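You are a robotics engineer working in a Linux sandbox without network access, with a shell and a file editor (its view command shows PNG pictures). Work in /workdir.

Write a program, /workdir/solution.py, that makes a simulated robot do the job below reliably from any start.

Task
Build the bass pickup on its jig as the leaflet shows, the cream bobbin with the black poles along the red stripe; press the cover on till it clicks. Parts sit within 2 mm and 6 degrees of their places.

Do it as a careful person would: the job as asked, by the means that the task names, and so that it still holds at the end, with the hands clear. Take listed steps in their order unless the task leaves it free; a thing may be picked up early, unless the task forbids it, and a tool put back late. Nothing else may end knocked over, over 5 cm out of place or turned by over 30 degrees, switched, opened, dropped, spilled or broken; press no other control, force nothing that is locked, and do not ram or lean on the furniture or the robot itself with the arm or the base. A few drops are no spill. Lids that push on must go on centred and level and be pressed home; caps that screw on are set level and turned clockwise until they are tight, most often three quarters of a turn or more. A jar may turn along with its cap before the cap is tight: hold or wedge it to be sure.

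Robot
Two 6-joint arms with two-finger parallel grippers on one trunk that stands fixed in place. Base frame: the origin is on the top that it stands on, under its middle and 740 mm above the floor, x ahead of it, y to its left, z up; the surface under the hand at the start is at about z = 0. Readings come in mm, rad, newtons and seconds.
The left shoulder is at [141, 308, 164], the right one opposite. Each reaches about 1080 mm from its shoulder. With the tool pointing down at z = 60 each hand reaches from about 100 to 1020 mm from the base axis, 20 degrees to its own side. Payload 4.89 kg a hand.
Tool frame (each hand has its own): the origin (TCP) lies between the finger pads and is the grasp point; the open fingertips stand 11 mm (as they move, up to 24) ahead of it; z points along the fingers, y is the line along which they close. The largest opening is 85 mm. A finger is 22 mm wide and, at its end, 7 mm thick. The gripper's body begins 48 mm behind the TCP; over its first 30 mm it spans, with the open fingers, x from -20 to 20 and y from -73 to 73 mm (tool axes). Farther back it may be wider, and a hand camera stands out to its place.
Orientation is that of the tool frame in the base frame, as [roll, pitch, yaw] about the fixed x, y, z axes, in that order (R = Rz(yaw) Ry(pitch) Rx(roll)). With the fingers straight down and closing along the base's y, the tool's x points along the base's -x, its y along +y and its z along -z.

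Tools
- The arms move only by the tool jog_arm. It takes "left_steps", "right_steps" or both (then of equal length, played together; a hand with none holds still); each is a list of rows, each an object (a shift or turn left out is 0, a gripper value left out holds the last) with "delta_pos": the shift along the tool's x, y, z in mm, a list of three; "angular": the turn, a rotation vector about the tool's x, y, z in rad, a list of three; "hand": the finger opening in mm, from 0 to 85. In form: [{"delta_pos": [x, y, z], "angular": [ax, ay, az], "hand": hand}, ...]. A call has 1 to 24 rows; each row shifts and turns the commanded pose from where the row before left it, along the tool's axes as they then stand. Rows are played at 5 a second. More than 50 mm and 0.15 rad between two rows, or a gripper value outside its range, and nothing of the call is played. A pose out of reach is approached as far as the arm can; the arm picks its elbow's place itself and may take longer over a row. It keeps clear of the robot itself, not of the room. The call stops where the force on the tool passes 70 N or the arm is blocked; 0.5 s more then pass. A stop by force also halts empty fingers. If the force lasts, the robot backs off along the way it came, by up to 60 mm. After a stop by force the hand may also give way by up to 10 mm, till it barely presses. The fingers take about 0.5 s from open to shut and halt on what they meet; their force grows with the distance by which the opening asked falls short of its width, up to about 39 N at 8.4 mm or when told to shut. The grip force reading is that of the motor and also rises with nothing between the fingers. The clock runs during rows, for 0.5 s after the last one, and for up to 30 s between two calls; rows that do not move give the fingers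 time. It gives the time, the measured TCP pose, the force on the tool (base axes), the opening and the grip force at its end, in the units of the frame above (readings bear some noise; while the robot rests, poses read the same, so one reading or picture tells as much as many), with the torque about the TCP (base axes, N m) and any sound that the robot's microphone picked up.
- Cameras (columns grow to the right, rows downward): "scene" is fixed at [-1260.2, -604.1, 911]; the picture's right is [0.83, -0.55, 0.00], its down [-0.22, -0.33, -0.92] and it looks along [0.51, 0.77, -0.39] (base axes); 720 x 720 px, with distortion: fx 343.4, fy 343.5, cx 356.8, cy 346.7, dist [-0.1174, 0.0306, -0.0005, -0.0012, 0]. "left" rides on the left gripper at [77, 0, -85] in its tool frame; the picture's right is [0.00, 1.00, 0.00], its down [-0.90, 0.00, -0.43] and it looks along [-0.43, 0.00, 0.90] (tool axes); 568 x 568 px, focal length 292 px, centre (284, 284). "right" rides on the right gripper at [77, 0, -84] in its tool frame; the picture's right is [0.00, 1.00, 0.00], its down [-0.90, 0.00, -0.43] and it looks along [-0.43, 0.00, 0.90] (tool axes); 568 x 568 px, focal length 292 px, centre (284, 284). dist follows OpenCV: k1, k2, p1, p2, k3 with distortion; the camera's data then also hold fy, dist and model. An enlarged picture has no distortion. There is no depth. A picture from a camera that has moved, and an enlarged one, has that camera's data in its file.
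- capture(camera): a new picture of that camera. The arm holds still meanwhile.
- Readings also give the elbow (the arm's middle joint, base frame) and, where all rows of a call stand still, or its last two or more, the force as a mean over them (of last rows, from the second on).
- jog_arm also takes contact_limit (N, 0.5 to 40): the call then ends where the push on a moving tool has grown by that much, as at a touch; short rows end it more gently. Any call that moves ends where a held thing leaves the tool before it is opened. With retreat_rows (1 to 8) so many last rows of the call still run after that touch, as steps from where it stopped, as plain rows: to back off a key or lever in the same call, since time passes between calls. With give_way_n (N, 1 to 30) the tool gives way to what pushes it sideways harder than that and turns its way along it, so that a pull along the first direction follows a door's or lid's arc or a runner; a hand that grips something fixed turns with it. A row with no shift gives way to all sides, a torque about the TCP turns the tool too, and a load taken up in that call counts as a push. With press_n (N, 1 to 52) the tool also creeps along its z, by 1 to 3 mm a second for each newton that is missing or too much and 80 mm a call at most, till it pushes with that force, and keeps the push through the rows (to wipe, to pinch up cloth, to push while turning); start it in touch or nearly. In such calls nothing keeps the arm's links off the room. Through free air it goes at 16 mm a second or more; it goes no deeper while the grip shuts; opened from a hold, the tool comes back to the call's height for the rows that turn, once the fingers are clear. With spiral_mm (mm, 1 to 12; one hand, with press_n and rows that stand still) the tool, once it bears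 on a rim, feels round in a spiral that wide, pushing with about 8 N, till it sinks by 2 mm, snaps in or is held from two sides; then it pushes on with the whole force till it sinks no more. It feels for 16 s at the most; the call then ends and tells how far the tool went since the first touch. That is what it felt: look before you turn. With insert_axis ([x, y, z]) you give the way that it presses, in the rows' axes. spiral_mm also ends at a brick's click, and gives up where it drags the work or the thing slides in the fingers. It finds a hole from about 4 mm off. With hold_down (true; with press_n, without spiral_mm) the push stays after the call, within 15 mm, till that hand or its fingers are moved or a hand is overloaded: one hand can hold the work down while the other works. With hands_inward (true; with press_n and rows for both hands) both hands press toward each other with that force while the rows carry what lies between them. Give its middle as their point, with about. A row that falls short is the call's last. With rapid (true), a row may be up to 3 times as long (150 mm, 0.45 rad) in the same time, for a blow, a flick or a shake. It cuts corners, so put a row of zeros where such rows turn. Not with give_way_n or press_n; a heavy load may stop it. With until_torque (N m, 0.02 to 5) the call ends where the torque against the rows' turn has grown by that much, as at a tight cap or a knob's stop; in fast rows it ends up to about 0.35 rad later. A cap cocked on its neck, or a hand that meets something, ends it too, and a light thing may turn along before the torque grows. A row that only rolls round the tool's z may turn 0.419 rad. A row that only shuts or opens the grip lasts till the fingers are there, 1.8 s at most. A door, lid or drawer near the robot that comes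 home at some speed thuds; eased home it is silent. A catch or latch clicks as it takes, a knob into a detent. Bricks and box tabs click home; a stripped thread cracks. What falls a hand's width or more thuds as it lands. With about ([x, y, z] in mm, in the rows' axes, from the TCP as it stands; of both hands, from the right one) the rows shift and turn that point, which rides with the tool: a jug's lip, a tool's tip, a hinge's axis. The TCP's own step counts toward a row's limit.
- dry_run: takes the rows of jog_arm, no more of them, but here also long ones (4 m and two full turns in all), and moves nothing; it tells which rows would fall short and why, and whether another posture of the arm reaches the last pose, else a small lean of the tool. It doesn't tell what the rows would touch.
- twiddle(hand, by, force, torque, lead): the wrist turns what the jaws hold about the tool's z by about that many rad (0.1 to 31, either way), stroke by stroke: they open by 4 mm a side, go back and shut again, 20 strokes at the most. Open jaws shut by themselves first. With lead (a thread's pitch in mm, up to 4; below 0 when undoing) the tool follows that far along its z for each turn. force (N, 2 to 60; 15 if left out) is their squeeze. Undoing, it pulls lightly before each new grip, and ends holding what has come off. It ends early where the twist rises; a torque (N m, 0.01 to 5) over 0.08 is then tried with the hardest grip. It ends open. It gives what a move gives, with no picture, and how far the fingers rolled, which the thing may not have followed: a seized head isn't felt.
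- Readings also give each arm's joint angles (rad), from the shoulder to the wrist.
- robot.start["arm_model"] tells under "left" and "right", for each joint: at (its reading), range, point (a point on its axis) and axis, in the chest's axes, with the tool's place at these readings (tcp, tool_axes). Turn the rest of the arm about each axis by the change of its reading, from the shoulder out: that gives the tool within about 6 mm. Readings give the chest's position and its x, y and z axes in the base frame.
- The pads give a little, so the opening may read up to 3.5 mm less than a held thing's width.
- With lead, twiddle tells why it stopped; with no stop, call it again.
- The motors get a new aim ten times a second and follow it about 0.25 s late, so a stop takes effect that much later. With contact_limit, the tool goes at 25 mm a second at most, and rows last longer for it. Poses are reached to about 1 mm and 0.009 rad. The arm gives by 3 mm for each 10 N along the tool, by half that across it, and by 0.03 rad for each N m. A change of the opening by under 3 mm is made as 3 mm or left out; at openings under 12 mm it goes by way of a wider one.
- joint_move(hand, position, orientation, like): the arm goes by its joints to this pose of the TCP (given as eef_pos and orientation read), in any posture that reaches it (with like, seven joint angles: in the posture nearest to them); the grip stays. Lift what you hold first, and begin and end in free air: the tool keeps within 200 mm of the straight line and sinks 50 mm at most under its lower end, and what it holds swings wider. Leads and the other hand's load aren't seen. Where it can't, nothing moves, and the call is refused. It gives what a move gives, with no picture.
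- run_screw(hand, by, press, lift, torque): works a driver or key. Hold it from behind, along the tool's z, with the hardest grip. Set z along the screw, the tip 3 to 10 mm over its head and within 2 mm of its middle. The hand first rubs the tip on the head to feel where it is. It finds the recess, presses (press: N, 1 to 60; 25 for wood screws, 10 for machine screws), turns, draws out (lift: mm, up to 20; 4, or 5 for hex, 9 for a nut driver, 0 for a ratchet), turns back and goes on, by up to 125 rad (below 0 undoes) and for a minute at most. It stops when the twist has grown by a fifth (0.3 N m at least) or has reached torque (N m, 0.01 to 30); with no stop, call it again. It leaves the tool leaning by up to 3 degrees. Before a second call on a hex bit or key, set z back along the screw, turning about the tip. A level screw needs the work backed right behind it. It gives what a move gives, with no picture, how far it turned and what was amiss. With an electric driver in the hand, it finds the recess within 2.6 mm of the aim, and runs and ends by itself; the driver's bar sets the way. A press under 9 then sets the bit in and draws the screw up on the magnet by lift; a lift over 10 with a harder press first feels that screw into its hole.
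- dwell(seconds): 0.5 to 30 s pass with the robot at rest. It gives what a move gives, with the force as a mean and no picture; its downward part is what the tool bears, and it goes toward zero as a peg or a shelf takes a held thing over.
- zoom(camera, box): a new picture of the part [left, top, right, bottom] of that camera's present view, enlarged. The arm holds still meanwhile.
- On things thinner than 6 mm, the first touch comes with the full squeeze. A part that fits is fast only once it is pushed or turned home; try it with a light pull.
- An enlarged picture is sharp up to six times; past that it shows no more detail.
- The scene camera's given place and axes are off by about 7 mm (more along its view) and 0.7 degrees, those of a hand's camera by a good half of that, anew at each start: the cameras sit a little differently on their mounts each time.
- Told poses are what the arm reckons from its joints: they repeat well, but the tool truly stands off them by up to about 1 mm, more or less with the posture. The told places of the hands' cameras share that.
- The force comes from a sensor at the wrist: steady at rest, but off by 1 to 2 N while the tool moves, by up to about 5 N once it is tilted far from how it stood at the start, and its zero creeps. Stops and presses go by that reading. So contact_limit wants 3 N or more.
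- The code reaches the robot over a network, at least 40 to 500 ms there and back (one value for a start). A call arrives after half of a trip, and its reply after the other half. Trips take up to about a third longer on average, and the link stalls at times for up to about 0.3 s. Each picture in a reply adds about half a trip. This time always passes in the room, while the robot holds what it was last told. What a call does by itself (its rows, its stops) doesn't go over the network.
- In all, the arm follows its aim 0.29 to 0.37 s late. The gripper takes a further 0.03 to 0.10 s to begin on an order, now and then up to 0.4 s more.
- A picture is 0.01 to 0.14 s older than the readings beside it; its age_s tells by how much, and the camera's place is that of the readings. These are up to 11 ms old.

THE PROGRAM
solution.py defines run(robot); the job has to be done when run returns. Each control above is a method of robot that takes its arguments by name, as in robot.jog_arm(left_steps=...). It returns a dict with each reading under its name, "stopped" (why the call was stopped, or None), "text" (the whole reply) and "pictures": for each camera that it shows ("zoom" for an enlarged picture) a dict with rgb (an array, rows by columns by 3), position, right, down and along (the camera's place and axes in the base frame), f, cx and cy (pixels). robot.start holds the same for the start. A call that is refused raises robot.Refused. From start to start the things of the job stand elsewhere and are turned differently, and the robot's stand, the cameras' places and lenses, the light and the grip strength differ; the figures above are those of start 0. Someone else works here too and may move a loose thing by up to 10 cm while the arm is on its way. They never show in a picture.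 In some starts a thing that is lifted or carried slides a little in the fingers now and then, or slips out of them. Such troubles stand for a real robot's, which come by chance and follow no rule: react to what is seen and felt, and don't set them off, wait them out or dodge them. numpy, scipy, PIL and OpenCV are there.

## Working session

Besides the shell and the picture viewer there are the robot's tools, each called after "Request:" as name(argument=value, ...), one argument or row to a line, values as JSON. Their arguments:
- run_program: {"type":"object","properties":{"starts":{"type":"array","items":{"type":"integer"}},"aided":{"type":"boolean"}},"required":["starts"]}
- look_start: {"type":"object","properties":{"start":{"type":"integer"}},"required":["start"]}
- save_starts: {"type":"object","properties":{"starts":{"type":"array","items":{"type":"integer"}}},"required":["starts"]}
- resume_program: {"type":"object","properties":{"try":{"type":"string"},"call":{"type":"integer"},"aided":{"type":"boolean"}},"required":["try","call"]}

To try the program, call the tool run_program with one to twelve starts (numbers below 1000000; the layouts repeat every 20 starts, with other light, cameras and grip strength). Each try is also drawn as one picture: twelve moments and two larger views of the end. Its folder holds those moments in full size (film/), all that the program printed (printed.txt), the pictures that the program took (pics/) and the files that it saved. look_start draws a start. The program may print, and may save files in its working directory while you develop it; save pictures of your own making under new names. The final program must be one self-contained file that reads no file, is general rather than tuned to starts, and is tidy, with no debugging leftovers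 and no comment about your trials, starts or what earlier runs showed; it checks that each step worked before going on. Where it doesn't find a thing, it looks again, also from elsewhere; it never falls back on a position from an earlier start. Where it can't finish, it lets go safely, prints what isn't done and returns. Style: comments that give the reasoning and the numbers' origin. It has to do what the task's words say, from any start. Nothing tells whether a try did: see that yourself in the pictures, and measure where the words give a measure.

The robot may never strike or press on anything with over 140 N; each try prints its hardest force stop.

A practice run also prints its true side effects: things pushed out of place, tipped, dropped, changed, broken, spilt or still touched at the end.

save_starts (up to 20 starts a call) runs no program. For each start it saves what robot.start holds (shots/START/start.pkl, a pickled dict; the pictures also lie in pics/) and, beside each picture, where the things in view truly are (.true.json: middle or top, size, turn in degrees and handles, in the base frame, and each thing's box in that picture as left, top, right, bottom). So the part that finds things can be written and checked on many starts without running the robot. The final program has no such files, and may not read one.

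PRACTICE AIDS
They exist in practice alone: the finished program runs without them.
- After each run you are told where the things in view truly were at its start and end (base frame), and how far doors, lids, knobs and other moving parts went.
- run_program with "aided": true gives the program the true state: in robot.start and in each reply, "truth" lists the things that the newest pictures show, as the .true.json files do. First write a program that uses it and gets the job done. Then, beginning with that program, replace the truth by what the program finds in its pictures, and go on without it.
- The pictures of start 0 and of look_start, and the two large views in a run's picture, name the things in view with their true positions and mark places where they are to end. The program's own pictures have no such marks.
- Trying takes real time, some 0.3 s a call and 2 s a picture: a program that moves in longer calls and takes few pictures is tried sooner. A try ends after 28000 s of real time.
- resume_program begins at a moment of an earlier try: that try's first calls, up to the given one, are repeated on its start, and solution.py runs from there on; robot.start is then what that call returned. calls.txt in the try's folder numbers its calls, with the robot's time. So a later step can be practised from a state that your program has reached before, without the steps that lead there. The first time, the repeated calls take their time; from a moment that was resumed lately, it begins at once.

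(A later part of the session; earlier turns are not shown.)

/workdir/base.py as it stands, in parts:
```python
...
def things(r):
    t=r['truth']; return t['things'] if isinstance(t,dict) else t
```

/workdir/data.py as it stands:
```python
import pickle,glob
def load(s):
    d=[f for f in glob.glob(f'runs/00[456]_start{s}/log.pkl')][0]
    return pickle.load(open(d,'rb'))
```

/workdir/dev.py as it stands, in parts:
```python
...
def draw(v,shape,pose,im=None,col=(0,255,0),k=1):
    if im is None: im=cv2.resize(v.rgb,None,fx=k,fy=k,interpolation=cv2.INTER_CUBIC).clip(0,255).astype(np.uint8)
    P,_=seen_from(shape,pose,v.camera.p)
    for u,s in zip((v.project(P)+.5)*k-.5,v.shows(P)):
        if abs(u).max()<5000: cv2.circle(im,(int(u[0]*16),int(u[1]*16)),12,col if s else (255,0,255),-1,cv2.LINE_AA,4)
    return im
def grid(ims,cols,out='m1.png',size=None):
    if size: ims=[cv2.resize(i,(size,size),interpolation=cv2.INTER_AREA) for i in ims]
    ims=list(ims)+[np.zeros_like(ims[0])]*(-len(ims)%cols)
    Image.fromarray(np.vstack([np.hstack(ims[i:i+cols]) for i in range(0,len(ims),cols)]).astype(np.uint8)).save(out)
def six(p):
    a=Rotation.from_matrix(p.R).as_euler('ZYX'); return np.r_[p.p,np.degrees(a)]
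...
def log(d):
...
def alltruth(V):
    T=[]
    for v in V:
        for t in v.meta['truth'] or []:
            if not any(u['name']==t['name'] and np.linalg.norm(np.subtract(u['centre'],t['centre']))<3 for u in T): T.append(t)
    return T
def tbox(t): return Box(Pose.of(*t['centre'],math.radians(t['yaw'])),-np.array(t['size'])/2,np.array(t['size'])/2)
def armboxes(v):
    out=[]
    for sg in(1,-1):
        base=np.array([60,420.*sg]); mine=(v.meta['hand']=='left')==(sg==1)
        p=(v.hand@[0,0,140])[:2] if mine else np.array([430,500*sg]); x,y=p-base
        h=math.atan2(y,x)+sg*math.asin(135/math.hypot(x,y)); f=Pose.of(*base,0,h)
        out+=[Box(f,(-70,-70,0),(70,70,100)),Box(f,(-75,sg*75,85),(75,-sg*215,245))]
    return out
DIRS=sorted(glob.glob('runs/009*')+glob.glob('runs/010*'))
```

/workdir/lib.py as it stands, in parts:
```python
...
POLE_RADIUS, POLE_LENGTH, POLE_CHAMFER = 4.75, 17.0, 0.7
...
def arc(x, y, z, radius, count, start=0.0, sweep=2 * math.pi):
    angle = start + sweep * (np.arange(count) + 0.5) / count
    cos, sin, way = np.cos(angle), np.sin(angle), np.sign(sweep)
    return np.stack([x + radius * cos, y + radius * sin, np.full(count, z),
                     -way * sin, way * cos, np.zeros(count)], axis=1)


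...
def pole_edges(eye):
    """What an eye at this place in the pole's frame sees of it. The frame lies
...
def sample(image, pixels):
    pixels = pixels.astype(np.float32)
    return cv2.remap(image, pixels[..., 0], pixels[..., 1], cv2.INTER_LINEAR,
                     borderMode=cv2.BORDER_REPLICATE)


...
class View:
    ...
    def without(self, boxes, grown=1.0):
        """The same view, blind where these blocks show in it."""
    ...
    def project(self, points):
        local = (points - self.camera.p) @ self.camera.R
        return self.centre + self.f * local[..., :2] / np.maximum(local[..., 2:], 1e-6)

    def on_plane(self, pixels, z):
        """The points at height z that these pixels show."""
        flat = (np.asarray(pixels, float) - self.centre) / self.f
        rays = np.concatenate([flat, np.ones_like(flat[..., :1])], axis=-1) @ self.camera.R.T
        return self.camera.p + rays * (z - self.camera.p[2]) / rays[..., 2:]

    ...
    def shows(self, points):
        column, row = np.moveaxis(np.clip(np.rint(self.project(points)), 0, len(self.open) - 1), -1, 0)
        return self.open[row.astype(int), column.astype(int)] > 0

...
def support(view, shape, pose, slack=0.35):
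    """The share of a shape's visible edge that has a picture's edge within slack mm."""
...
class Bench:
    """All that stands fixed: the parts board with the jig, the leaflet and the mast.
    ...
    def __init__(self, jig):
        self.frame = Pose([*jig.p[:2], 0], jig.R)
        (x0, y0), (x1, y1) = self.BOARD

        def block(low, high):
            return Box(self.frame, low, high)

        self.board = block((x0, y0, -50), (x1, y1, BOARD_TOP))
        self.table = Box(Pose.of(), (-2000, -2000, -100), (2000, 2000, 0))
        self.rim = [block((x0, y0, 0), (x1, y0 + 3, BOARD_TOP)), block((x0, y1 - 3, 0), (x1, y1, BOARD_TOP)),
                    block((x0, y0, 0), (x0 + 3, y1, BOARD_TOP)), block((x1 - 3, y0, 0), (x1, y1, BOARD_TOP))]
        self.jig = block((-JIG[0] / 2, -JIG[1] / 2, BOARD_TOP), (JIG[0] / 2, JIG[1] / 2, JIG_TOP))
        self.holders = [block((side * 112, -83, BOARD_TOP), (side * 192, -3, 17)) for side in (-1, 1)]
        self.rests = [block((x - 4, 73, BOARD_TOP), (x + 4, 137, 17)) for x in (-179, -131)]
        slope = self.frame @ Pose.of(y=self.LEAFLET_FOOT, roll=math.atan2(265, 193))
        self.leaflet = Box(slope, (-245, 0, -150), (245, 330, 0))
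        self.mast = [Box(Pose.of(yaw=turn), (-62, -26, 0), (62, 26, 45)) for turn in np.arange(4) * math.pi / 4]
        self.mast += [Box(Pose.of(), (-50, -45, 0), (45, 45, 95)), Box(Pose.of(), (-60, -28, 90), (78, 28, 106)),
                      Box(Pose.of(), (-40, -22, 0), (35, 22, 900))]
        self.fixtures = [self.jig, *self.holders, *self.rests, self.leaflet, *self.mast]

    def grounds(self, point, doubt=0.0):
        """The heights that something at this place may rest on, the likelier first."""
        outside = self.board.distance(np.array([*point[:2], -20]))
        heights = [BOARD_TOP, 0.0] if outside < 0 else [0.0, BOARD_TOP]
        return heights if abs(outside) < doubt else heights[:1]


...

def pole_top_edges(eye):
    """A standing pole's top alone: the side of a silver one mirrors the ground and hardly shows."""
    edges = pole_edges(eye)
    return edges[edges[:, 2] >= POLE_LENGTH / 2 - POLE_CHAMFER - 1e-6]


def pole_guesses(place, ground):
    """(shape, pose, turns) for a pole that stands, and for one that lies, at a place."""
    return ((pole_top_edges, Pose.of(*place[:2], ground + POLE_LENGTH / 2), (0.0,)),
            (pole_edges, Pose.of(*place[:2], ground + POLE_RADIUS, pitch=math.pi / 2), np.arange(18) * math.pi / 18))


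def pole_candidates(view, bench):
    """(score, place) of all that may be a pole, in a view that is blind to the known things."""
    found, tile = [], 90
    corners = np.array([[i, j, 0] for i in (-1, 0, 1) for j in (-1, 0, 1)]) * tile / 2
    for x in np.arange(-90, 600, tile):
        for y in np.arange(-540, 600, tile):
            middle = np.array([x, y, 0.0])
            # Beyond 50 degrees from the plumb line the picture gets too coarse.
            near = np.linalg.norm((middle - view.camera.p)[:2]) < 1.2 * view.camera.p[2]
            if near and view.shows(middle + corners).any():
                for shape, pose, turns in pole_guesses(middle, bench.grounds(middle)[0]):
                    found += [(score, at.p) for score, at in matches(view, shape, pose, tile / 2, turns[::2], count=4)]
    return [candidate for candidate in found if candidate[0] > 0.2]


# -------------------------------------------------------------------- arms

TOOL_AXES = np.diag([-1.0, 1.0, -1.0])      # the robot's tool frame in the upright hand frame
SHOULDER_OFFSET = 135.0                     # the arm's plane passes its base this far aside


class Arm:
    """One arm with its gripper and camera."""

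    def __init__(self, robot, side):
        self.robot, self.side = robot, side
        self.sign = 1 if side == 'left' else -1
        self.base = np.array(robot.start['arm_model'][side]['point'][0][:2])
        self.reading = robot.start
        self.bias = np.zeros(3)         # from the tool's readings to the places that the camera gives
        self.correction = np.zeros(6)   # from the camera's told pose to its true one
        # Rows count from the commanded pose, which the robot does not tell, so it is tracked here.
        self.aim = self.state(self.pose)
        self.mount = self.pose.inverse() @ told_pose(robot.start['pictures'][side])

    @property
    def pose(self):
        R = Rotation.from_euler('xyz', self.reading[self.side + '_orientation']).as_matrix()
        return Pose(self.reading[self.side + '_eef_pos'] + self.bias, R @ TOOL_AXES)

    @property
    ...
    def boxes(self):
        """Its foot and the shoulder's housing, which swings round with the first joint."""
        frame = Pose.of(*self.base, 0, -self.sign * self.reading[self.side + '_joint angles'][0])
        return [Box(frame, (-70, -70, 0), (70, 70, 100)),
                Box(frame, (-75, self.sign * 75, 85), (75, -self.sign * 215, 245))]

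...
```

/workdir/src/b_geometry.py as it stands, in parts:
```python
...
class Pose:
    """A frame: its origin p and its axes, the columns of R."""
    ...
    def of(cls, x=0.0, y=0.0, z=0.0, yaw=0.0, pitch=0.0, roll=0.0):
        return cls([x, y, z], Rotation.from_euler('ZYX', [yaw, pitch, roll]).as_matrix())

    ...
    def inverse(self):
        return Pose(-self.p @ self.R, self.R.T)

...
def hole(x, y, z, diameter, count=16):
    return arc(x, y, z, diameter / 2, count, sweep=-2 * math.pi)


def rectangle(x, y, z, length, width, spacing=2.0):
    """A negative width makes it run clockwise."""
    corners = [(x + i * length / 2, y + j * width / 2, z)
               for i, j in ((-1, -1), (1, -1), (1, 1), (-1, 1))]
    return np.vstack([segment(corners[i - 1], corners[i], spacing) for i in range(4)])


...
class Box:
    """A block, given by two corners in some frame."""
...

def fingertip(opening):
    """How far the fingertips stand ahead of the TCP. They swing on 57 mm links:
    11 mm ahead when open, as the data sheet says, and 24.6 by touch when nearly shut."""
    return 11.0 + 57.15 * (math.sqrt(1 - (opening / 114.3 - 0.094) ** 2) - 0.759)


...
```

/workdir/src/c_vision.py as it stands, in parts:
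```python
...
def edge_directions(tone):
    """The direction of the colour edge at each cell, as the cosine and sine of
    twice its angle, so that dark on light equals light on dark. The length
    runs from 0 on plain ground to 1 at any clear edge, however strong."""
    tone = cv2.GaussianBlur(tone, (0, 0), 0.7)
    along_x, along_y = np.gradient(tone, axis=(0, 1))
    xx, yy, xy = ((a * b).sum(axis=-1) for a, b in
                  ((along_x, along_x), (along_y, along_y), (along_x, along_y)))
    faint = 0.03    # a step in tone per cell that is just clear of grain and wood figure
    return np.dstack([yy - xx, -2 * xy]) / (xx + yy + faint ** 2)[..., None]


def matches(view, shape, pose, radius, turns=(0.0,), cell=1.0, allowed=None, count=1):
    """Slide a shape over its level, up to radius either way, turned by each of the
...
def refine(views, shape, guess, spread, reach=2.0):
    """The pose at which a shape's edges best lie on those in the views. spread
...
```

View /workdir/m1.png

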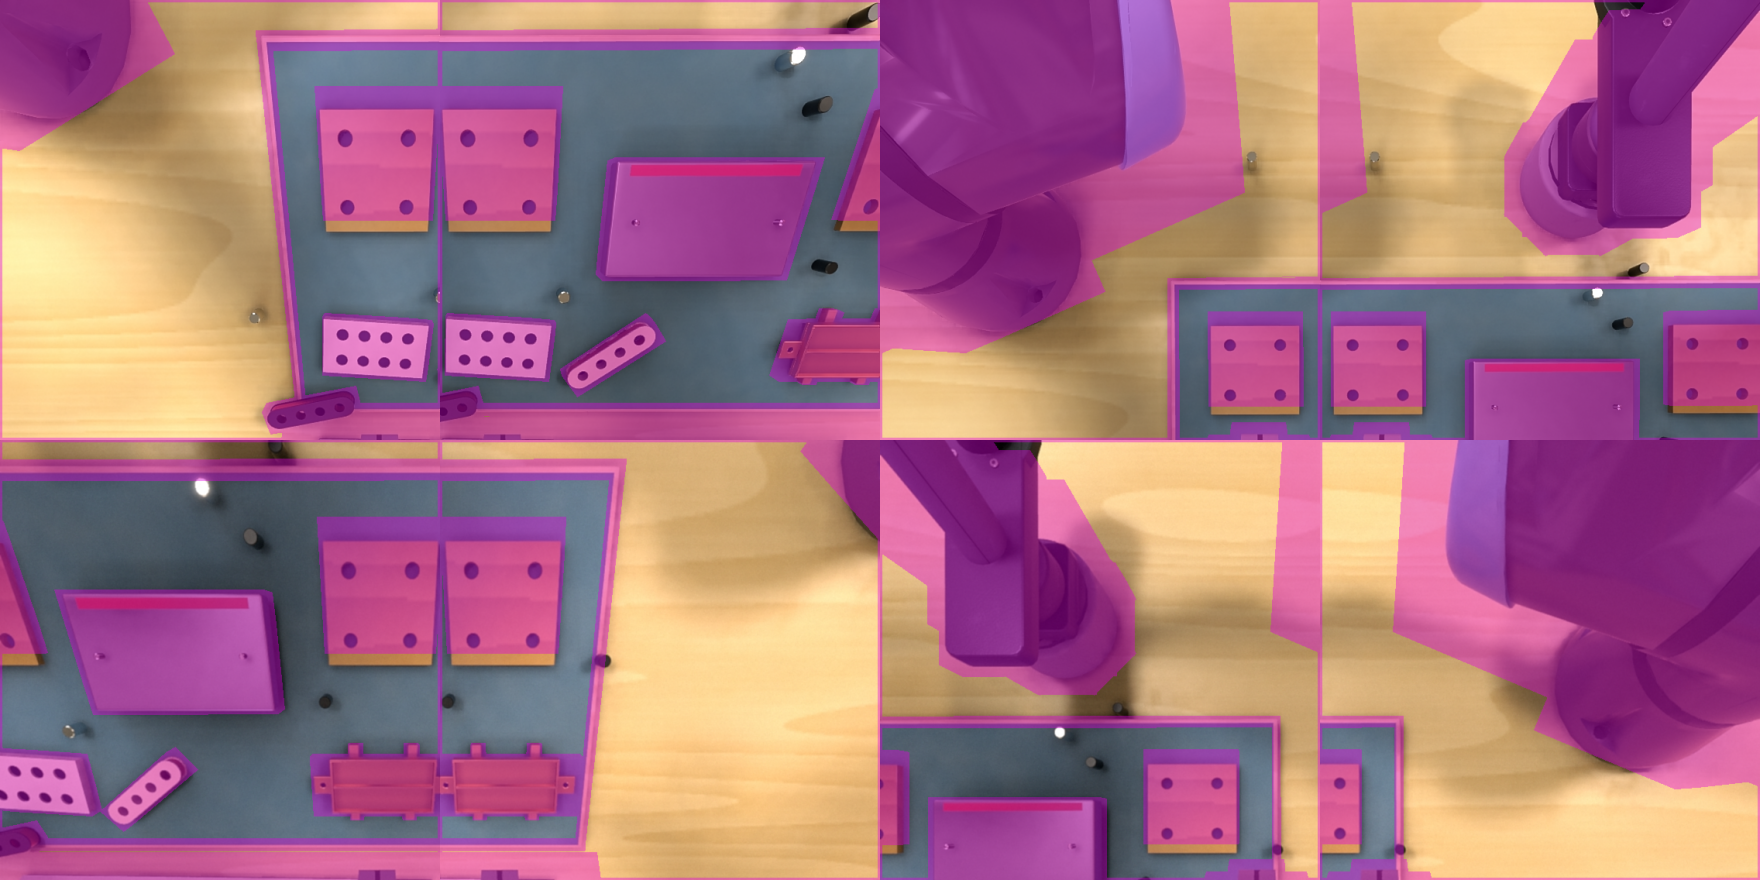

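```bash
cd /workdir && cat > t15.py <<'E'
from dev import *
H=np.vstack([rectangle(0,0,0,79,79)]+[hole(i*22.5,j*22.5,0,10.5) for i in(-1,1) for j in(-1,1)])
for d in DIRS:
  V,_=log(d); out=[]
  for side,h in((1,'right'),(-1,'left')):
    W=[v for v in V if v.tag[:4]=='half' and v.meta['hand']==h]; jig=W[0].jig
    g=jig@Pose.of(side*152,-35,-12)
    sc,p=max((matches(v,H,g,25)[0] for v in W),key=lambda m:m[0])
    p=refine(W,H,p,[3,3,3,.01,.01,.03]); out.append(six(jig.inverse()@p)[:4])
  print(d,*out)
v=W[0]; grid([draw(v,H,p)],1)
E
python3 t15.py
```

```text
runs/009_start21 [152.25 -32.29 -13.1    0.07] [-152.17  -32.14  -12.66   -0.08]
runs/009_start22 [152.74 -32.06 -12.36  -0.05] [-152.73  -32.02  -13.05    0.01]
runs/009_start29 [152.35 -32.71 -13.31  -0.03] [-152.29  -32.73  -12.65   -0.01]
runs/009_start33 [152.66 -32.82 -12.65   0.  ] [-152.21  -32.45  -13.77    0.04]
runs/010_start20 [152.78 -31.98 -13.85  -0.01] [-152.22  -32.51  -13.24   -0.01]
runs/010_start23 [152.45 -32.41 -13.28   0.01] [-151.67  -32.56  -12.02   -0.06]
runs/010_start30 [152.78 -33.57 -12.57   0.04] [-152.39  -32.4   -13.08    0.02]
runs/010_start31 [151.98 -32.45 -12.98  -0.03] [-152.37  -32.67  -12.53   -0.01]
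runs/010_start32 [152.75 -32.29 -12.57   0.01] [-152.6   -32.55  -12.7    -0.02]
runs/010_start34 [152.71 -32.71 -12.18   0.04] [-152.5   -32.72  -12.26    0.  ]
runs/010_start35 [152.54 -32.98 -12.78  -0.01] [-152.52  -32.63  -12.66    0.  ]
runs/010_start37 [152.43 -32.47 -13.45   0.  ] [-152.29  -32.08  -12.86    0.1 ]
```

```bash
cd /workdir && sed -i 's/block((side \* 112, -83, BOARD_TOP), (side \* 192, -3, 17))/block((side * 112.5, -72.5, BOARD_TOP), (side * 192.5, 7.5, 17))/' src/d_bench.py && python3 - <<'E'
s=open('/workdir/src/e_arm.py').read()
s=s.replace('''        return [Box(frame, (-70, -70, 0), (70, 70, 100)),
                Box(frame, (-75, self.sign * 75, 85), (75, -self.sign * 215, 245))]''','''        return [*round_block(frame, 76, 0, 100), Box(frame, (-58, self.sign * 60, 110), (58, -self.sign * 205, 220))]''')
open('/workdir/src/e_arm.py','w').write(s)
s=open('/workdir/src/b_geometry.py').read()
s=s.replace('''def fingertip(''','''def round_block(frame, radius, bottom, top):
    """An upright cylinder, as the four boxes that make up an octagon."""
    return [Box(frame @ Pose.of(yaw=turn), (-radius, -0.414 * radius, bottom), (radius, 0.414 * radius, top))
            for turn in np.arange(4) * math.pi / 4]


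def fingertip(''')
open('/workdir/src/b_geometry.py','w').write(s)
s=open('/workdir/src/d_bench.py').read()
a=s.index("        self.mast = ["); b=s.index("        self.fixtures")
s=s[:a]+'''        self.mast = [*round_block(Pose.of(), 58, 0, 45), *round_block(Pose.of(), 42, 0, 95),
                     Box(Pose.of(), (-70, -28, 90), (78, 28, 106)), Box(Pose.of(), (-30, -22, 100), (35, 22, 900))]
'''+s[b:]
open('/workdir/src/d_bench.py','w').write(s)
s=open('/workdir/dev.py').read()
s=s.replace("out+=[Box(f,(-70,-70,0),(70,70,100)),Box(f,(-75,sg*75,85),(75,-sg*215,245))]","out+=[*round_block(f,76,0,100),Box(f,(-58,sg*60,110),(58,-sg*205,220))]")
open('/workdir/dev.py','w').write(s)
E
cat src/[a-w]_*.py > lib.py
cat > t15.py <<'E'
from dev import *
ims=[]
for d in DIRS:
  V,_=log(d); T=alltruth(V); C=[]; t0=time.time()
  poles=[t for t in T if 'pole' in t['name']]
  for v in V:
    if v.tag[:4]=='half':
      B=Bench(v.jig); w=v.without(B.fixtures+B.rim+armboxes(v)+[tbox(t) for t in T if any(k in t['name'] for k in('bobbin','cover','basepl'))],2)
      C+=[(*c,v) for c in pole_candidates(w,B)]
  o=[t['name'][0]+('L' if t['tilt']>45 else 'S')+'%2.0f'%(100*max([c[0] for c in C if np.linalg.norm(c[1][:2]-t['centre'][:2])<9]+[0])) for t in poles]
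  F=sorted([c for c in C if all(np.linalg.norm(c[1][:2]-t['centre'][:2])>22 for t in poles)],key=lambda c:-c[0])
  print(d[-2:],*o,'| F',*['%2.0f'%(100*c[0]) for c in F[:6]],'n>.3',sum(c[0]>.3 for c in F),'t%.0f'%(time.time()-t0))
  for c in F[:6]:
    v=c[2];u=v.project(c[1]); ims.append(cv2.resize(cv2.getRectSubPix(v.rgb,(70,70),tuple(map(float,u))),(120,120)))
grid(ims,12)
E
python3 t15.py
```

```text
21 bS83 bS66 bS89 sS82 sS74 sS90 sS68 bS77 | F 37 37 36 35 34 33 n>.3 10 t4
22 bS71 bS82 bS83 bS88 sS83 sS95 sS93 sS77 | F 42 36 35 34 33 32 n>.3 9 t5
29 bS92 bS81 bS75 sS97 sS70 sS79 sS80 bS69 | F 47 43 37 36 36 35 n>.3 18 t4
33 bS75 bS90 bS88 bS49 sS61 sS91 sS82 sS53 | F 42 39 39 39 38 38 n>.3 18 t4
20 bS87 bS32 bS85 sS94 sS59 sS35 sS69 bS70 | F 31 31 31 31 31 30 n>.3 7 t4
23 bS94 bS81 bL62 bL61 sS52 sL44 sS96 sS85 | F 43 39 39 38 38 38 n>.3 18 t4
30 bS67 bS80 bS50 bS86 sS95 sS89 sL61 sS92 | F 38 38 38 37 33 33 n>.3 16 t4
31 bS71 bS66 bS94 sS89 sS31 sS97 sS54 bS71 | F 39 34 33 32 31 30 n>.3 5 t4
32 bS81 bL62 bS87 bS94 sS97 sS70 sS93 sS70 | F 43 37 36 35 35 33 n>.3 14 t4
34 bL77 bS80 bS71 bS76 sS98 sS74 sS77 sS75 | F 48 39 38 34 33 32 n>.3 18 t4
35 bS68 bS82 bS75 bS79 sS80 sS61 sL60 sS55 | F 37 37 36 35 35 35 n>.3 28 t4
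37 bS75 bS56 bS83 bS82 sS62 sS74 sL63 sS70 | F 34 33 31 31 30 30 n>.3 5 t4
```

View /workdir/m1.png

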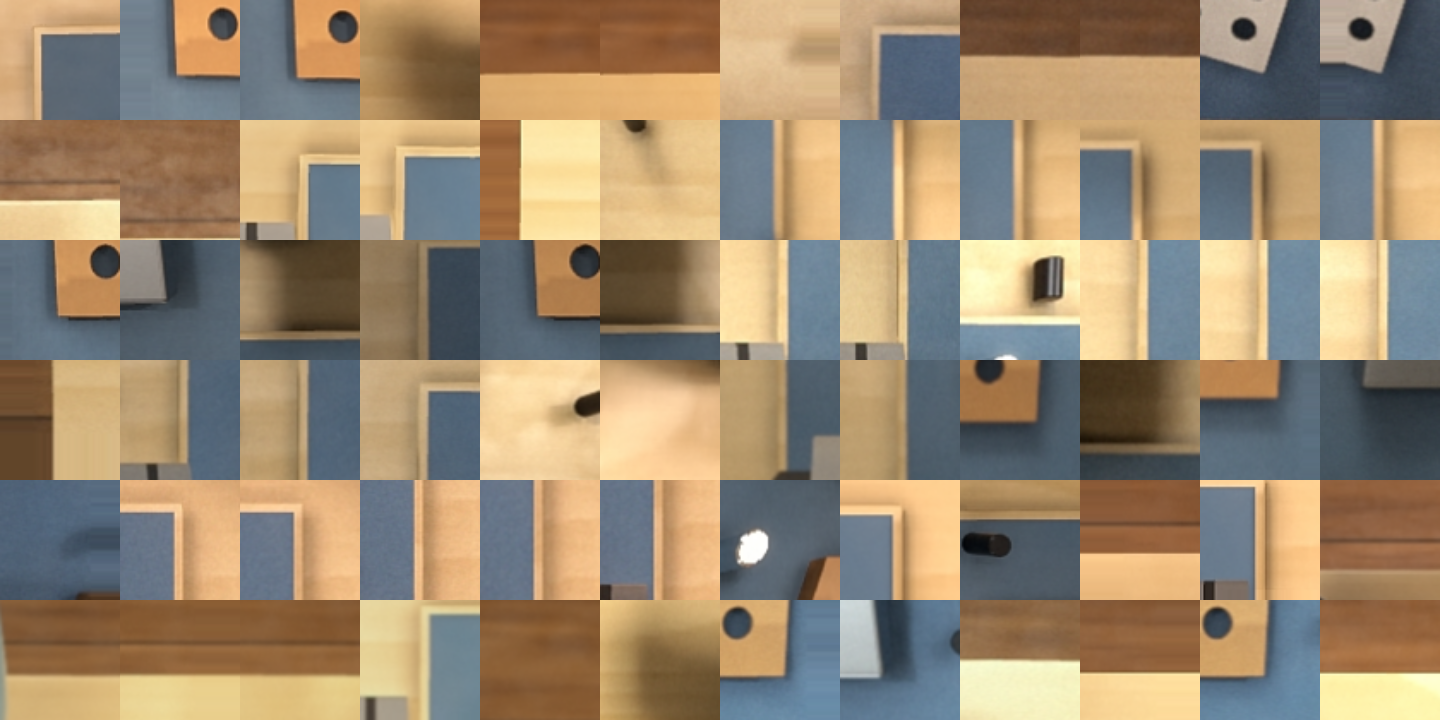

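```bash
cd /workdir && python3 - <<'E'
s=open('src/d_finding.py').read()
a=s.index('def pole_candidates(')
s=s[:a]+'''def pole_candidates(view, bench):
    """(score, place) of all that may be a pole, in a view that is blind to the known things."""
    found, tile = [], 90
    corners = np.array([[i, j, 0] for i in (-1, 0, 1) for j in (-1, 0, 1)]) * tile / 2
    views = view, view.without(bench.rim, 2.0)      # the board's rim looks like a lying pole's sides
    for x in np.arange(-90, 600, tile):
        for y in np.arange(-540, 600, tile):
            middle = np.array([x, y, 0.0])
            # Beyond 50 degrees from the plumb line the picture gets too coarse.
            near = np.linalg.norm((middle - view.camera.p)[:2]) < 1.2 * view.camera.p[2]
            if near and view.shows(middle + corners).any():
                for used, (shape, pose, turns) in zip(views, pole_guesses(middle, bench.grounds(middle)[0])):
                    found += matches(used, shape, pose, tile / 2, turns[::2], count=4)
    return [(score, pose.p) for score, pose in found if score > 0.3]


def find_pole(view, bench, place, radius):
    """The best (score, pose) of a pole, standing or lying, near a place in an enlarged view."""
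    def best_on(ground, around, reach):
        return max(((*matches(view, shape, pose, reach, turns, cell=0.5)[0], shape)
                    for shape, pose, turns in pole_guesses(around, ground)), key=lambda found: found[0])

    ground = bench.grounds(place)[0]
    score, pose, shape = best_on(ground, place, radius)
    # At the board's edge it could be on either level. Seen from here it then lies along one
    # line of sight, and only a place that is on the right side of the edge will do.
    if bench.grounds(pose.p)[0] != ground:
        ground = bench.grounds(pose.p)[0]
        score, pose, shape = best_on(ground, view.on_plane(view.project(pose.p), ground + 8), 5.0)
    spread = [1, 1, 0.05, 0.001, 0.001, 0.001] if shape is pole_top_edges else [0.05, 1, 1, 0.1, 0.001, 0.001]
    return score, refine([view], shape, pose, spread, reach=0.6)


def side_shade(view, pose):
    """How bright a pole's side is against the ground around it. Black steel has under 0.45;
    silver mirrors the ground. The top does not tell, as a black one glares grey.
    None if the side is not in sight."""
    eye = pose.inverse() @ view.camera.p
    if math.hypot(eye[0], eye[1]) < 0.25 * abs(eye[2]):
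        return None
    angle, along = np.meshgrid(math.atan2(eye[1], eye[0]) + np.linspace(-1, 1, 9), np.linspace(-5, 4, 7))
    side = pose @ np.stack([POLE_RADIUS * np.cos(angle), POLE_RADIUS * np.sin(angle), along * np.sign(eye[2])], axis=-1)
    ground = (pose.p * [1, 1, 0] + arc(0, 0, pose.p[2] - POLE_RADIUS, 16, 32)[:, :3])[None]
    if view.shows(side).mean() < 0.5 or view.shows(ground).mean() < 0.3:
        return None
    grey = view.rgb.mean(axis=-1)
    pole, around = (np.median(sample(grey, view.project(points))[view.shows(points)]) for points in (side, ground))
    return float(pole / around)
'''
open('src/d_finding.py','w').write(s)
E
cat src/[a-w]_*.py > lib.py
sed -i 's/B.fixtures+B.rim+/B.fixtures+/; s/^grid.*//' t15.py; python3 t15.py
cat > t16.py <<'E'
from dev import *
rng=np.random.default_rng(0); R=[]; ims=[]
for d in DIRS:
  V,info=log(d)
  for v in V:
    if v.tag[:4]!='pole': continue
    t=v.meta['target']; c=np.array(t['centre'],float); B=Bench(v.jig); b=info['cal'][v.meta['hand']]['bias']*[1,1,0]
    if not v.shows(c+np.array([[i,j,k] for i in(-8,8) for j in(-8,8) for k in(-8,8)])).all(): continue
    sc,p=find_pole(v,B,c+[*rng.uniform(-4,4,2),0],10)
    ly=p.tilt>.8; e=p.p-c-b; sh=side_shade(v,p)
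    sup=support(v,pole_edges if ly else pole_top_edges,p)
    bad=ly!=(t['tilt']>45) or np.linalg.norm(e)>2.2
    R.append((t['name'][0],ly,sc,sup,sh,np.linalg.norm(e[:2])))
    if bad or sc<.55 or ly:
      print(d[-2:],t['name'][:3],t['centre'],t['tilt'],t['yaw'],'->','L' if ly else 'S','%.2f %.2f'%(sc,sup),e,'%.0f'%np.degrees(math.atan2(p.R[1,2],p.R[0,2])) if ly else '','BAD' if bad else '')
      u=v.project(p.p); ims.append(cv2.getRectSubPix(draw(v,pole_edges,p),(200,200),tuple(map(float,u))))
for k in 'bs':
  r=[x for x in R if x[0]==k]; print(k,len(r),'score',np.percentile([x[2] for x in r],[0,5,50]),'sup',np.percentile([x[3] for x in r],[0,5,50]),'shade',np.percentile([x[4] for x in r if x[4]],[0,5,50,95,100]),'err',np.percentile([x[5] for x in r],[50,95]))
grid(ims,9)
E
python3 t16.py
```

```text
21 bS83 bS66 bS89 sS82 sS74 sS90 sS68 bS77 | F 37 37 36 35 35 35 n>.3 18 t4
22 bS71 bS82 bS83 bS88 sS83 sS95 sS93 sS77 | F 42 36 35 35 35 35 n>.3 17 t4
29 bS92 bS81 bS75 sS97 sS70 sS79 sS80 bS69 | F 47 43 37 36 36 35 n>.3 27 t3
33 bS75 bS90 bS88 bS90 sS61 sS98 sS82 sS53 | F 42 39 39 39 39 38 n>.3 24 t4
20 bS87 bS70 bS85 sS94 sS59 sS91 sS69 bS70 | F 34 34 34 33 33 32 n>.3 16 t4
23 bS94 bS81 bL62 bL61 sS94 sL44 sS96 sS85 | F 43 39 39 38 38 38 n>.3 27 t4
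30 bS67 bS80 bS79 bS86 sS95 sS89 sL61 sS92 | F 38 38 38 38 37 34 n>.3 25 t4
31 bS71 bS66 bS94 sS89 sS 0 sS97 sS54 bS71 | F 39 34 34 34 33 33 n>.3 13 t4
32 bS81 bL62 bS87 bS94 sS97 sS70 sS93 sS70 | F 43 41 37 36 35 35 n>.3 21 t4
34 bL77 bS80 bS71 bS76 sS98 sS74 sS77 sS75 | F 48 39 38 35 34 34 n>.3 26 t4
35 bS68 bS82 bS75 bS79 sS80 sS61 sL60 sS55 | F 37 37 37 36 35 35 n>.3 37 t4
37 bS75 bS84 bS88 bS82 sS62 sS75 sL63 sS70 | F 36 35 34 34 33 33 n>.3 12 t4
23 sil [231.0, -89.0, 14.0] 90 -90.0 -> L 0.57 0.91 [ 0.18  0.7  -0.25] -0 
23 sil [231.0, -89.0, 14.0] 90 -90.0 -> L 0.42 0.85 [ 0.39 -0.54 -0.25] 0 
23 bla [232.0, 312.0, 5.0] 90 180.0 -> L 0.67 0.78 [-1.15 -1.01 -0.25] 90 
23 bla [75.0, 148.0, 5.0] 90 88.0 -> L 0.64 0.78 [-1.62 -0.6  -0.25] -2 
23 bla [232.0, 312.0, 5.0] 90 180.0 -> L 0.67 0.90 [-1.15 -0.71 -0.25] 90 
23 sil [231.0, -89.0, 14.0] 90 -90.0 -> L 0.61 0.52 [ 0.68  1.59 -0.25] 0 
30 sil [128.0, 138.0, 5.0] 90 -89.0 -> L 0.60 0.65 [-0.65  1.42 -0.25] 1 
32 bla [404.0, 212.0, 5.0] 90 179.0 -> L 0.58 0.97 [ 0.51 -0.16 -0.25] 89 
34 bla [178.0, 46.0, 5.0] 90 91.0 -> L 0.66 0.69 [-0.23 -0.08 -0.25] 1 
34 bla [178.0, 46.0, 5.0] 90 91.0 -> L 0.79 0.48 [ 0.49  1.83 -0.25] -0 
35 sil [229.0, -24.0, 14.0] 90 11.0 -> L 0.53 0.86 [-0.15 -0.93 -0.25] 101 
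35 sil [229.0, -24.0, 14.0] 90 11.0 -> L 0.48 0.67 [-1.26 -0.91 -0.25] 101 
35 sil [229.0, -24.0, 14.0] 90 11.0 -> L 0.61 0.76 [ 0.22 -0.54 -0.25] 101 
35 sil [132.0, 57.0, 9.0] 0 54.0 -> S 0.88 0.57 [ 4.59 10.01 -0.5 ]  BAD
35 sil [229.0, -24.0, 14.0] 90 11.0 -> L 0.58 0.66 [ 0.28 -0.48 -0.25] 102 
37 sil [303.0, -222.0, 5.0] 90 176.0 -> L 0.58 0.78 [-1.33 -0.19 -0.25] 86 
b 91 score [0.58 0.67 0.84] sup [0.32 0.51 0.82] shade [0.15 0.16 0.26 0.41 0.51] err [0.69 1.6 ]
s 95 score [0.42 0.57 0.79] sup [0.32 0.5  0.82] shade [0.58 0.65 0.78 1.03 1.27] err [0.67 1.73]
```

View /workdir/m1.png

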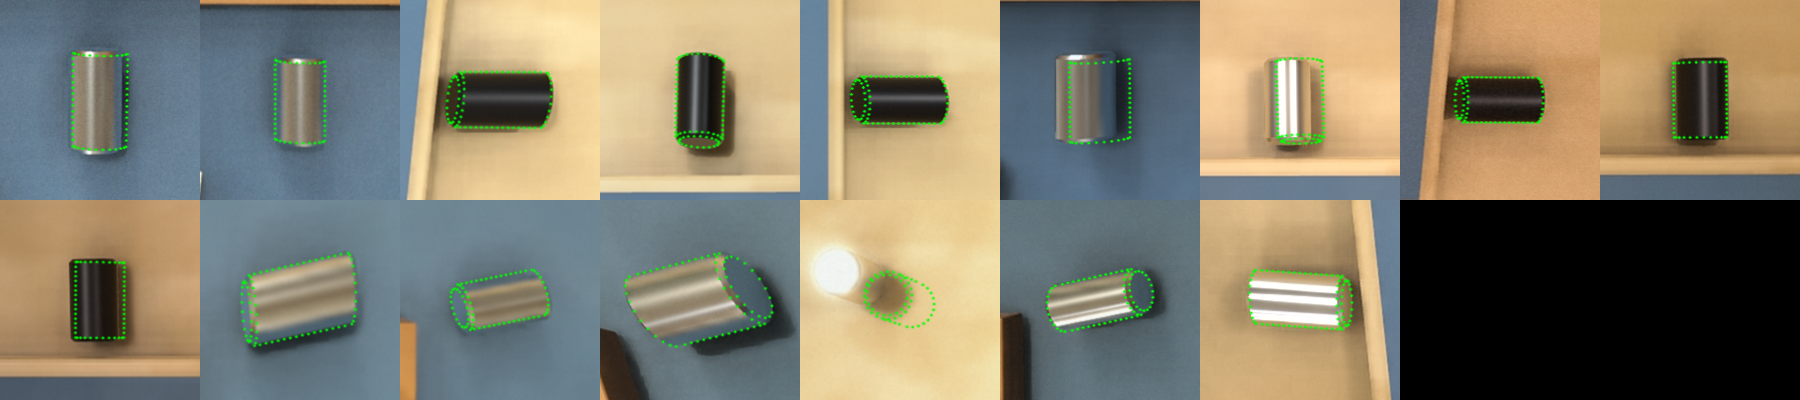

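```bash
cd /workdir && python3 - <<'E'
s=open('src/c_vision.py').read()
s=s.replace('''    faint = 0.03    # a step in tone per cell that is just clear of grain and wood figure
    return np.dstack([yy - xx, -2 * xy]) / (xx + yy + faint ** 2)[..., None]
''','''    # A step in tone of 0.025 a cell is just clear of grain and wood figure, but shadows
    # reach that too; a quarter of the length is kept for edges that are much stronger.
    weight = 0.75 / (xx + yy + 0.025 ** 2) + 0.25 / (xx + yy + 0.2 ** 2)
    return np.dstack([yy - xx, -2 * xy]) * weight[..., None]
''').replace("runs from 0 on plain ground to 1 at any clear edge, however strong.","runs from 0 on plain ground to 1 at a strong edge.")
open('src/c_vision.py','w').write(s)
s=open('src/d_finding.py').read()
a=s.index('def pole_top_edges('); b=s.index('def pole_guesses(')
s=s[:a]+'''def pole_top_edges(eye):
    """A standing pole, with little weight on its side: a silver one mirrors the ground there."""
    edges = pole_edges(eye)
    top = edges[:, 2] >= POLE_LENGTH / 2 - POLE_CHAMFER - 1e-6
    return np.vstack([edges[top], edges[~top][::3]])


'''+s[b:]
open('src/d_finding.py','w').write(s)
E
cat src/[a-w]_*.py > lib.py; python3 t15.py; python3 t16.py; python3 -c "
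from dev import *
V,_=log('010_start31'); T=alltruth(V); print([t['centre'] for t in T if 'pole' in t['name']]); ims=[]
for v in V:
  if v.tag=='half0':
    B=Bench(v.jig); w=v.without(B.fixtures+armboxes(v)+[tbox(t) for t in T if any(k in t['name'] for k in('bobbin','cover','basepl'))],2)
    im=v.rgb.copy(); im[w.open==0]=im[w.open==0]*.6+[90,0,90]; ims.append(im.clip(0,255))
grid(ims[:2],2)
"
```

```text
21 bS69 bS66 bS82 sS61 sS56 sS73 sS53 bS74 | F 32 31 30 30 n>.3 4 t5
22 bS67 bS74 bS79 bS78 sS73 sS81 sS71 sS58 | F 31 31 30 n>.3 3 t5
29 bS78 bS73 bS74 sS81 sS53 sS65 sS68 bS65 | F 31 31 30 30 30 n>.3 5 t4
33 bS60 bS78 bS71 bS85 sS44 sS81 sS66 sS52 | F 34 32 32 32 32 32 n>.3 10 t4
20 bS84 bS65 bS81 sS84 sS45 sS74 sS51 bS68 | F n>.3 0 t4
23 bS84 bS71 bL58 bL59 sS76 sL35 sS77 sS68 | F 35 33 32 32 32 30 n>.3 6 t5
30 bS65 bS76 bS69 bS77 sS76 sS75 sL53 sS73 | F 31 31 31 31 31 30 n>.3 6 t5
31 bS71 bS60 bS84 sS67 sS 0 sS82 sS41 bS68 | F 33 n>.3 1 t4
32 bS76 bL58 bS76 bS83 sS85 sS58 sS72 sS53 | F 31 31 n>.3 2 t5
34 bL74 bS70 bS66 bS76 sS93 sS63 sS59 sS57 | F 45 36 32 30 n>.3 4 t5
35 bS58 bS74 bS66 bS74 sS61 sS48 sL52 sS42 | F 32 32 31 30 30 n>.3 5 t5
37 bS64 bS74 bS82 bS71 sS48 sS62 sL55 sS42 | F 31 n>.3 1 t5
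21 sil [251.0, -242.0, 9.0] 0 -46.0 -> S 0.53 0.88 [-1.17 -0.33 -0.5 ]  
22 sil [271.0, -80.0, 18.0] 0 -141.0 -> S 0.52 0.94 [ 0.39  0.25 -0.5 ]  
29 sil [330.0, 269.0, 18.0] 0 174.0 -> S 0.53 0.58 [ 0.33 -0.46 -0.5 ]  
29 sil [323.0, -24.0, 18.0] 0 -177.0 -> S 0.54 0.94 [-0.42 -0.52 -0.5 ]  
33 sil [282.0, -288.0, 9.0] 0 -117.0 -> S 0.47 0.88 [-0.45 -0.65 -0.5 ]  
33 sil [-18.0, -185.0, 9.0] 0 -177.0 -> S 0.52 0.87 [-0.82  0.23 -0.5 ]  
20 sil [286.0, -228.0, 9.0] 0 -149.0 -> S 0.47 0.49 [-0.48 -0.12 -0.5 ]  
20 sil [326.0, -207.0, 9.0] 0 -51.0 -> S 0.49 0.92 [ 0.89 -0.59 -0.5 ]  
23 sil [101.0, 16.0, 18.0] 0 14.0 -> S 0.51 0.90 [ 0.05 -0.23 -0.5 ]  
23 sil [231.0, -89.0, 14.0] 90 -90.0 -> L 0.50 0.91 [ 0.18  0.7  -0.25] -0 
23 sil [231.0, -89.0, 14.0] 90 -90.0 -> L 0.36 0.61 [-0.63 -3.32 -0.25] -3 BAD
23 bla [232.0, 312.0, 5.0] 90 180.0 -> L 0.62 0.78 [-1.15 -1.01 -0.25] 90 
23 bla [75.0, 148.0, 5.0] 90 88.0 -> L 0.58 0.78 [-1.62 -0.6  -0.25] -2 
23 bla [232.0, 312.0, 5.0] 90 180.0 -> L 0.63 0.76 [-0.92 -0.95 -0.25] 89 
23 sil [231.0, -89.0, 14.0] 90 -90.0 -> L 0.52 0.52 [ 0.68  1.59 -0.25] 0 
30 sil [128.0, 138.0, 5.0] 90 -89.0 -> L 0.53 0.65 [-0.65  1.42 -0.25] 1 
31 sil [323.0, -209.0, 18.0] 0 6.0 -> S 0.43 0.92 [-0.7   0.27 -0.5 ]  
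31 sil [284.0, -231.0, 9.0] 0 60.0 -> S 0.51 0.87 [-0.31  0.26 -0.5 ]  
32 sil [285.0, -182.0, 18.0] 0 -32.0 -> S 0.55 0.96 [ 0.42 -0.17 -0.5 ]  
32 sil [373.0, -324.0, 9.0] 0 -132.0 -> S 0.54 0.87 [ 1.31 -0.24 -0.5 ]  
32 bla [404.0, 212.0, 5.0] 90 179.0 -> L 0.55 0.97 [ 0.52 -0.16 -0.25] 89 
34 sil [452.0, -324.0, 9.0] 0 -52.0 -> S 0.54 0.87 [-0.36  0.21 -0.5 ]  
34 bla [178.0, 46.0, 5.0] 90 91.0 -> L 0.62 0.59 [-0.74  0.38 -0.25] 1 
34 bla [178.0, 46.0, 5.0] 90 91.0 -> L 0.70 0.48 [ 0.49  1.83 -0.25] -0 
35 sil [348.0, -214.0, 9.0] 0 5.0 -> S 0.52 0.79 [ 0.03 -0.44 -0.5 ]  
35 sil [229.0, -24.0, 14.0] 90 11.0 -> L 0.47 0.86 [-0.15 -0.93 -0.25] 101 
35 sil [352.0, -181.0, 9.0] 0 98.0 -> S 0.54 0.83 [-0.08 -1.21 -0.5 ]  
35 sil [229.0, -24.0, 14.0] 90 11.0 -> L 0.41 0.67 [-1.26 -0.91 -0.25] 101 
35 sil [229.0, -24.0, 14.0] 90 11.0 -> L 0.54 0.76 [ 0.22 -0.54 -0.25] 101 
35 sil [132.0, 57.0, 9.0] 0 54.0 -> S 0.66 0.39 [ 4.52  9.83 -0.5 ]  BAD
35 sil [229.0, -24.0, 14.0] 90 11.0 -> L 0.51 0.73 [-0.05 -0.33 -0.25] 101 
37 sil [293.0, -256.0, 9.0] 0 54.0 -> S 0.44 0.83 [-0.72 -0.13 -0.5 ]  
37 sil [303.0, -222.0, 5.0] 90 176.0 -> L 0.51 0.78 [-1.33 -0.19 -0.25] 86 
37 sil [154.0, -86.0, 18.0] 0 -20.0 -> S 0.45 0.94 [ 0.11 -1.94 -0.5 ]  
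b 91 score [0.55 0.63 0.78] sup [0.46 0.59 0.85] shade [0.15 0.16 0.26 0.41 0.51] err [0.67 1.57]
s 95 score [0.36 0.46 0.63] sup [0.33 0.5  0.85] shade [0.58 0.66 0.78 1.03 1.27] err [0.7  1.77]
[[349.0, 294.0, 9.0], [81.0, 12.0, 9.0], [221.0, 156.0, 18.0], [113.0, -34.0, 18.0], [323.0, -209.0, 18.0], [124.0, -191.0, 18.0], [284.0, -231.0, 9.0], [43.0, 203.0, 9.0]]
```

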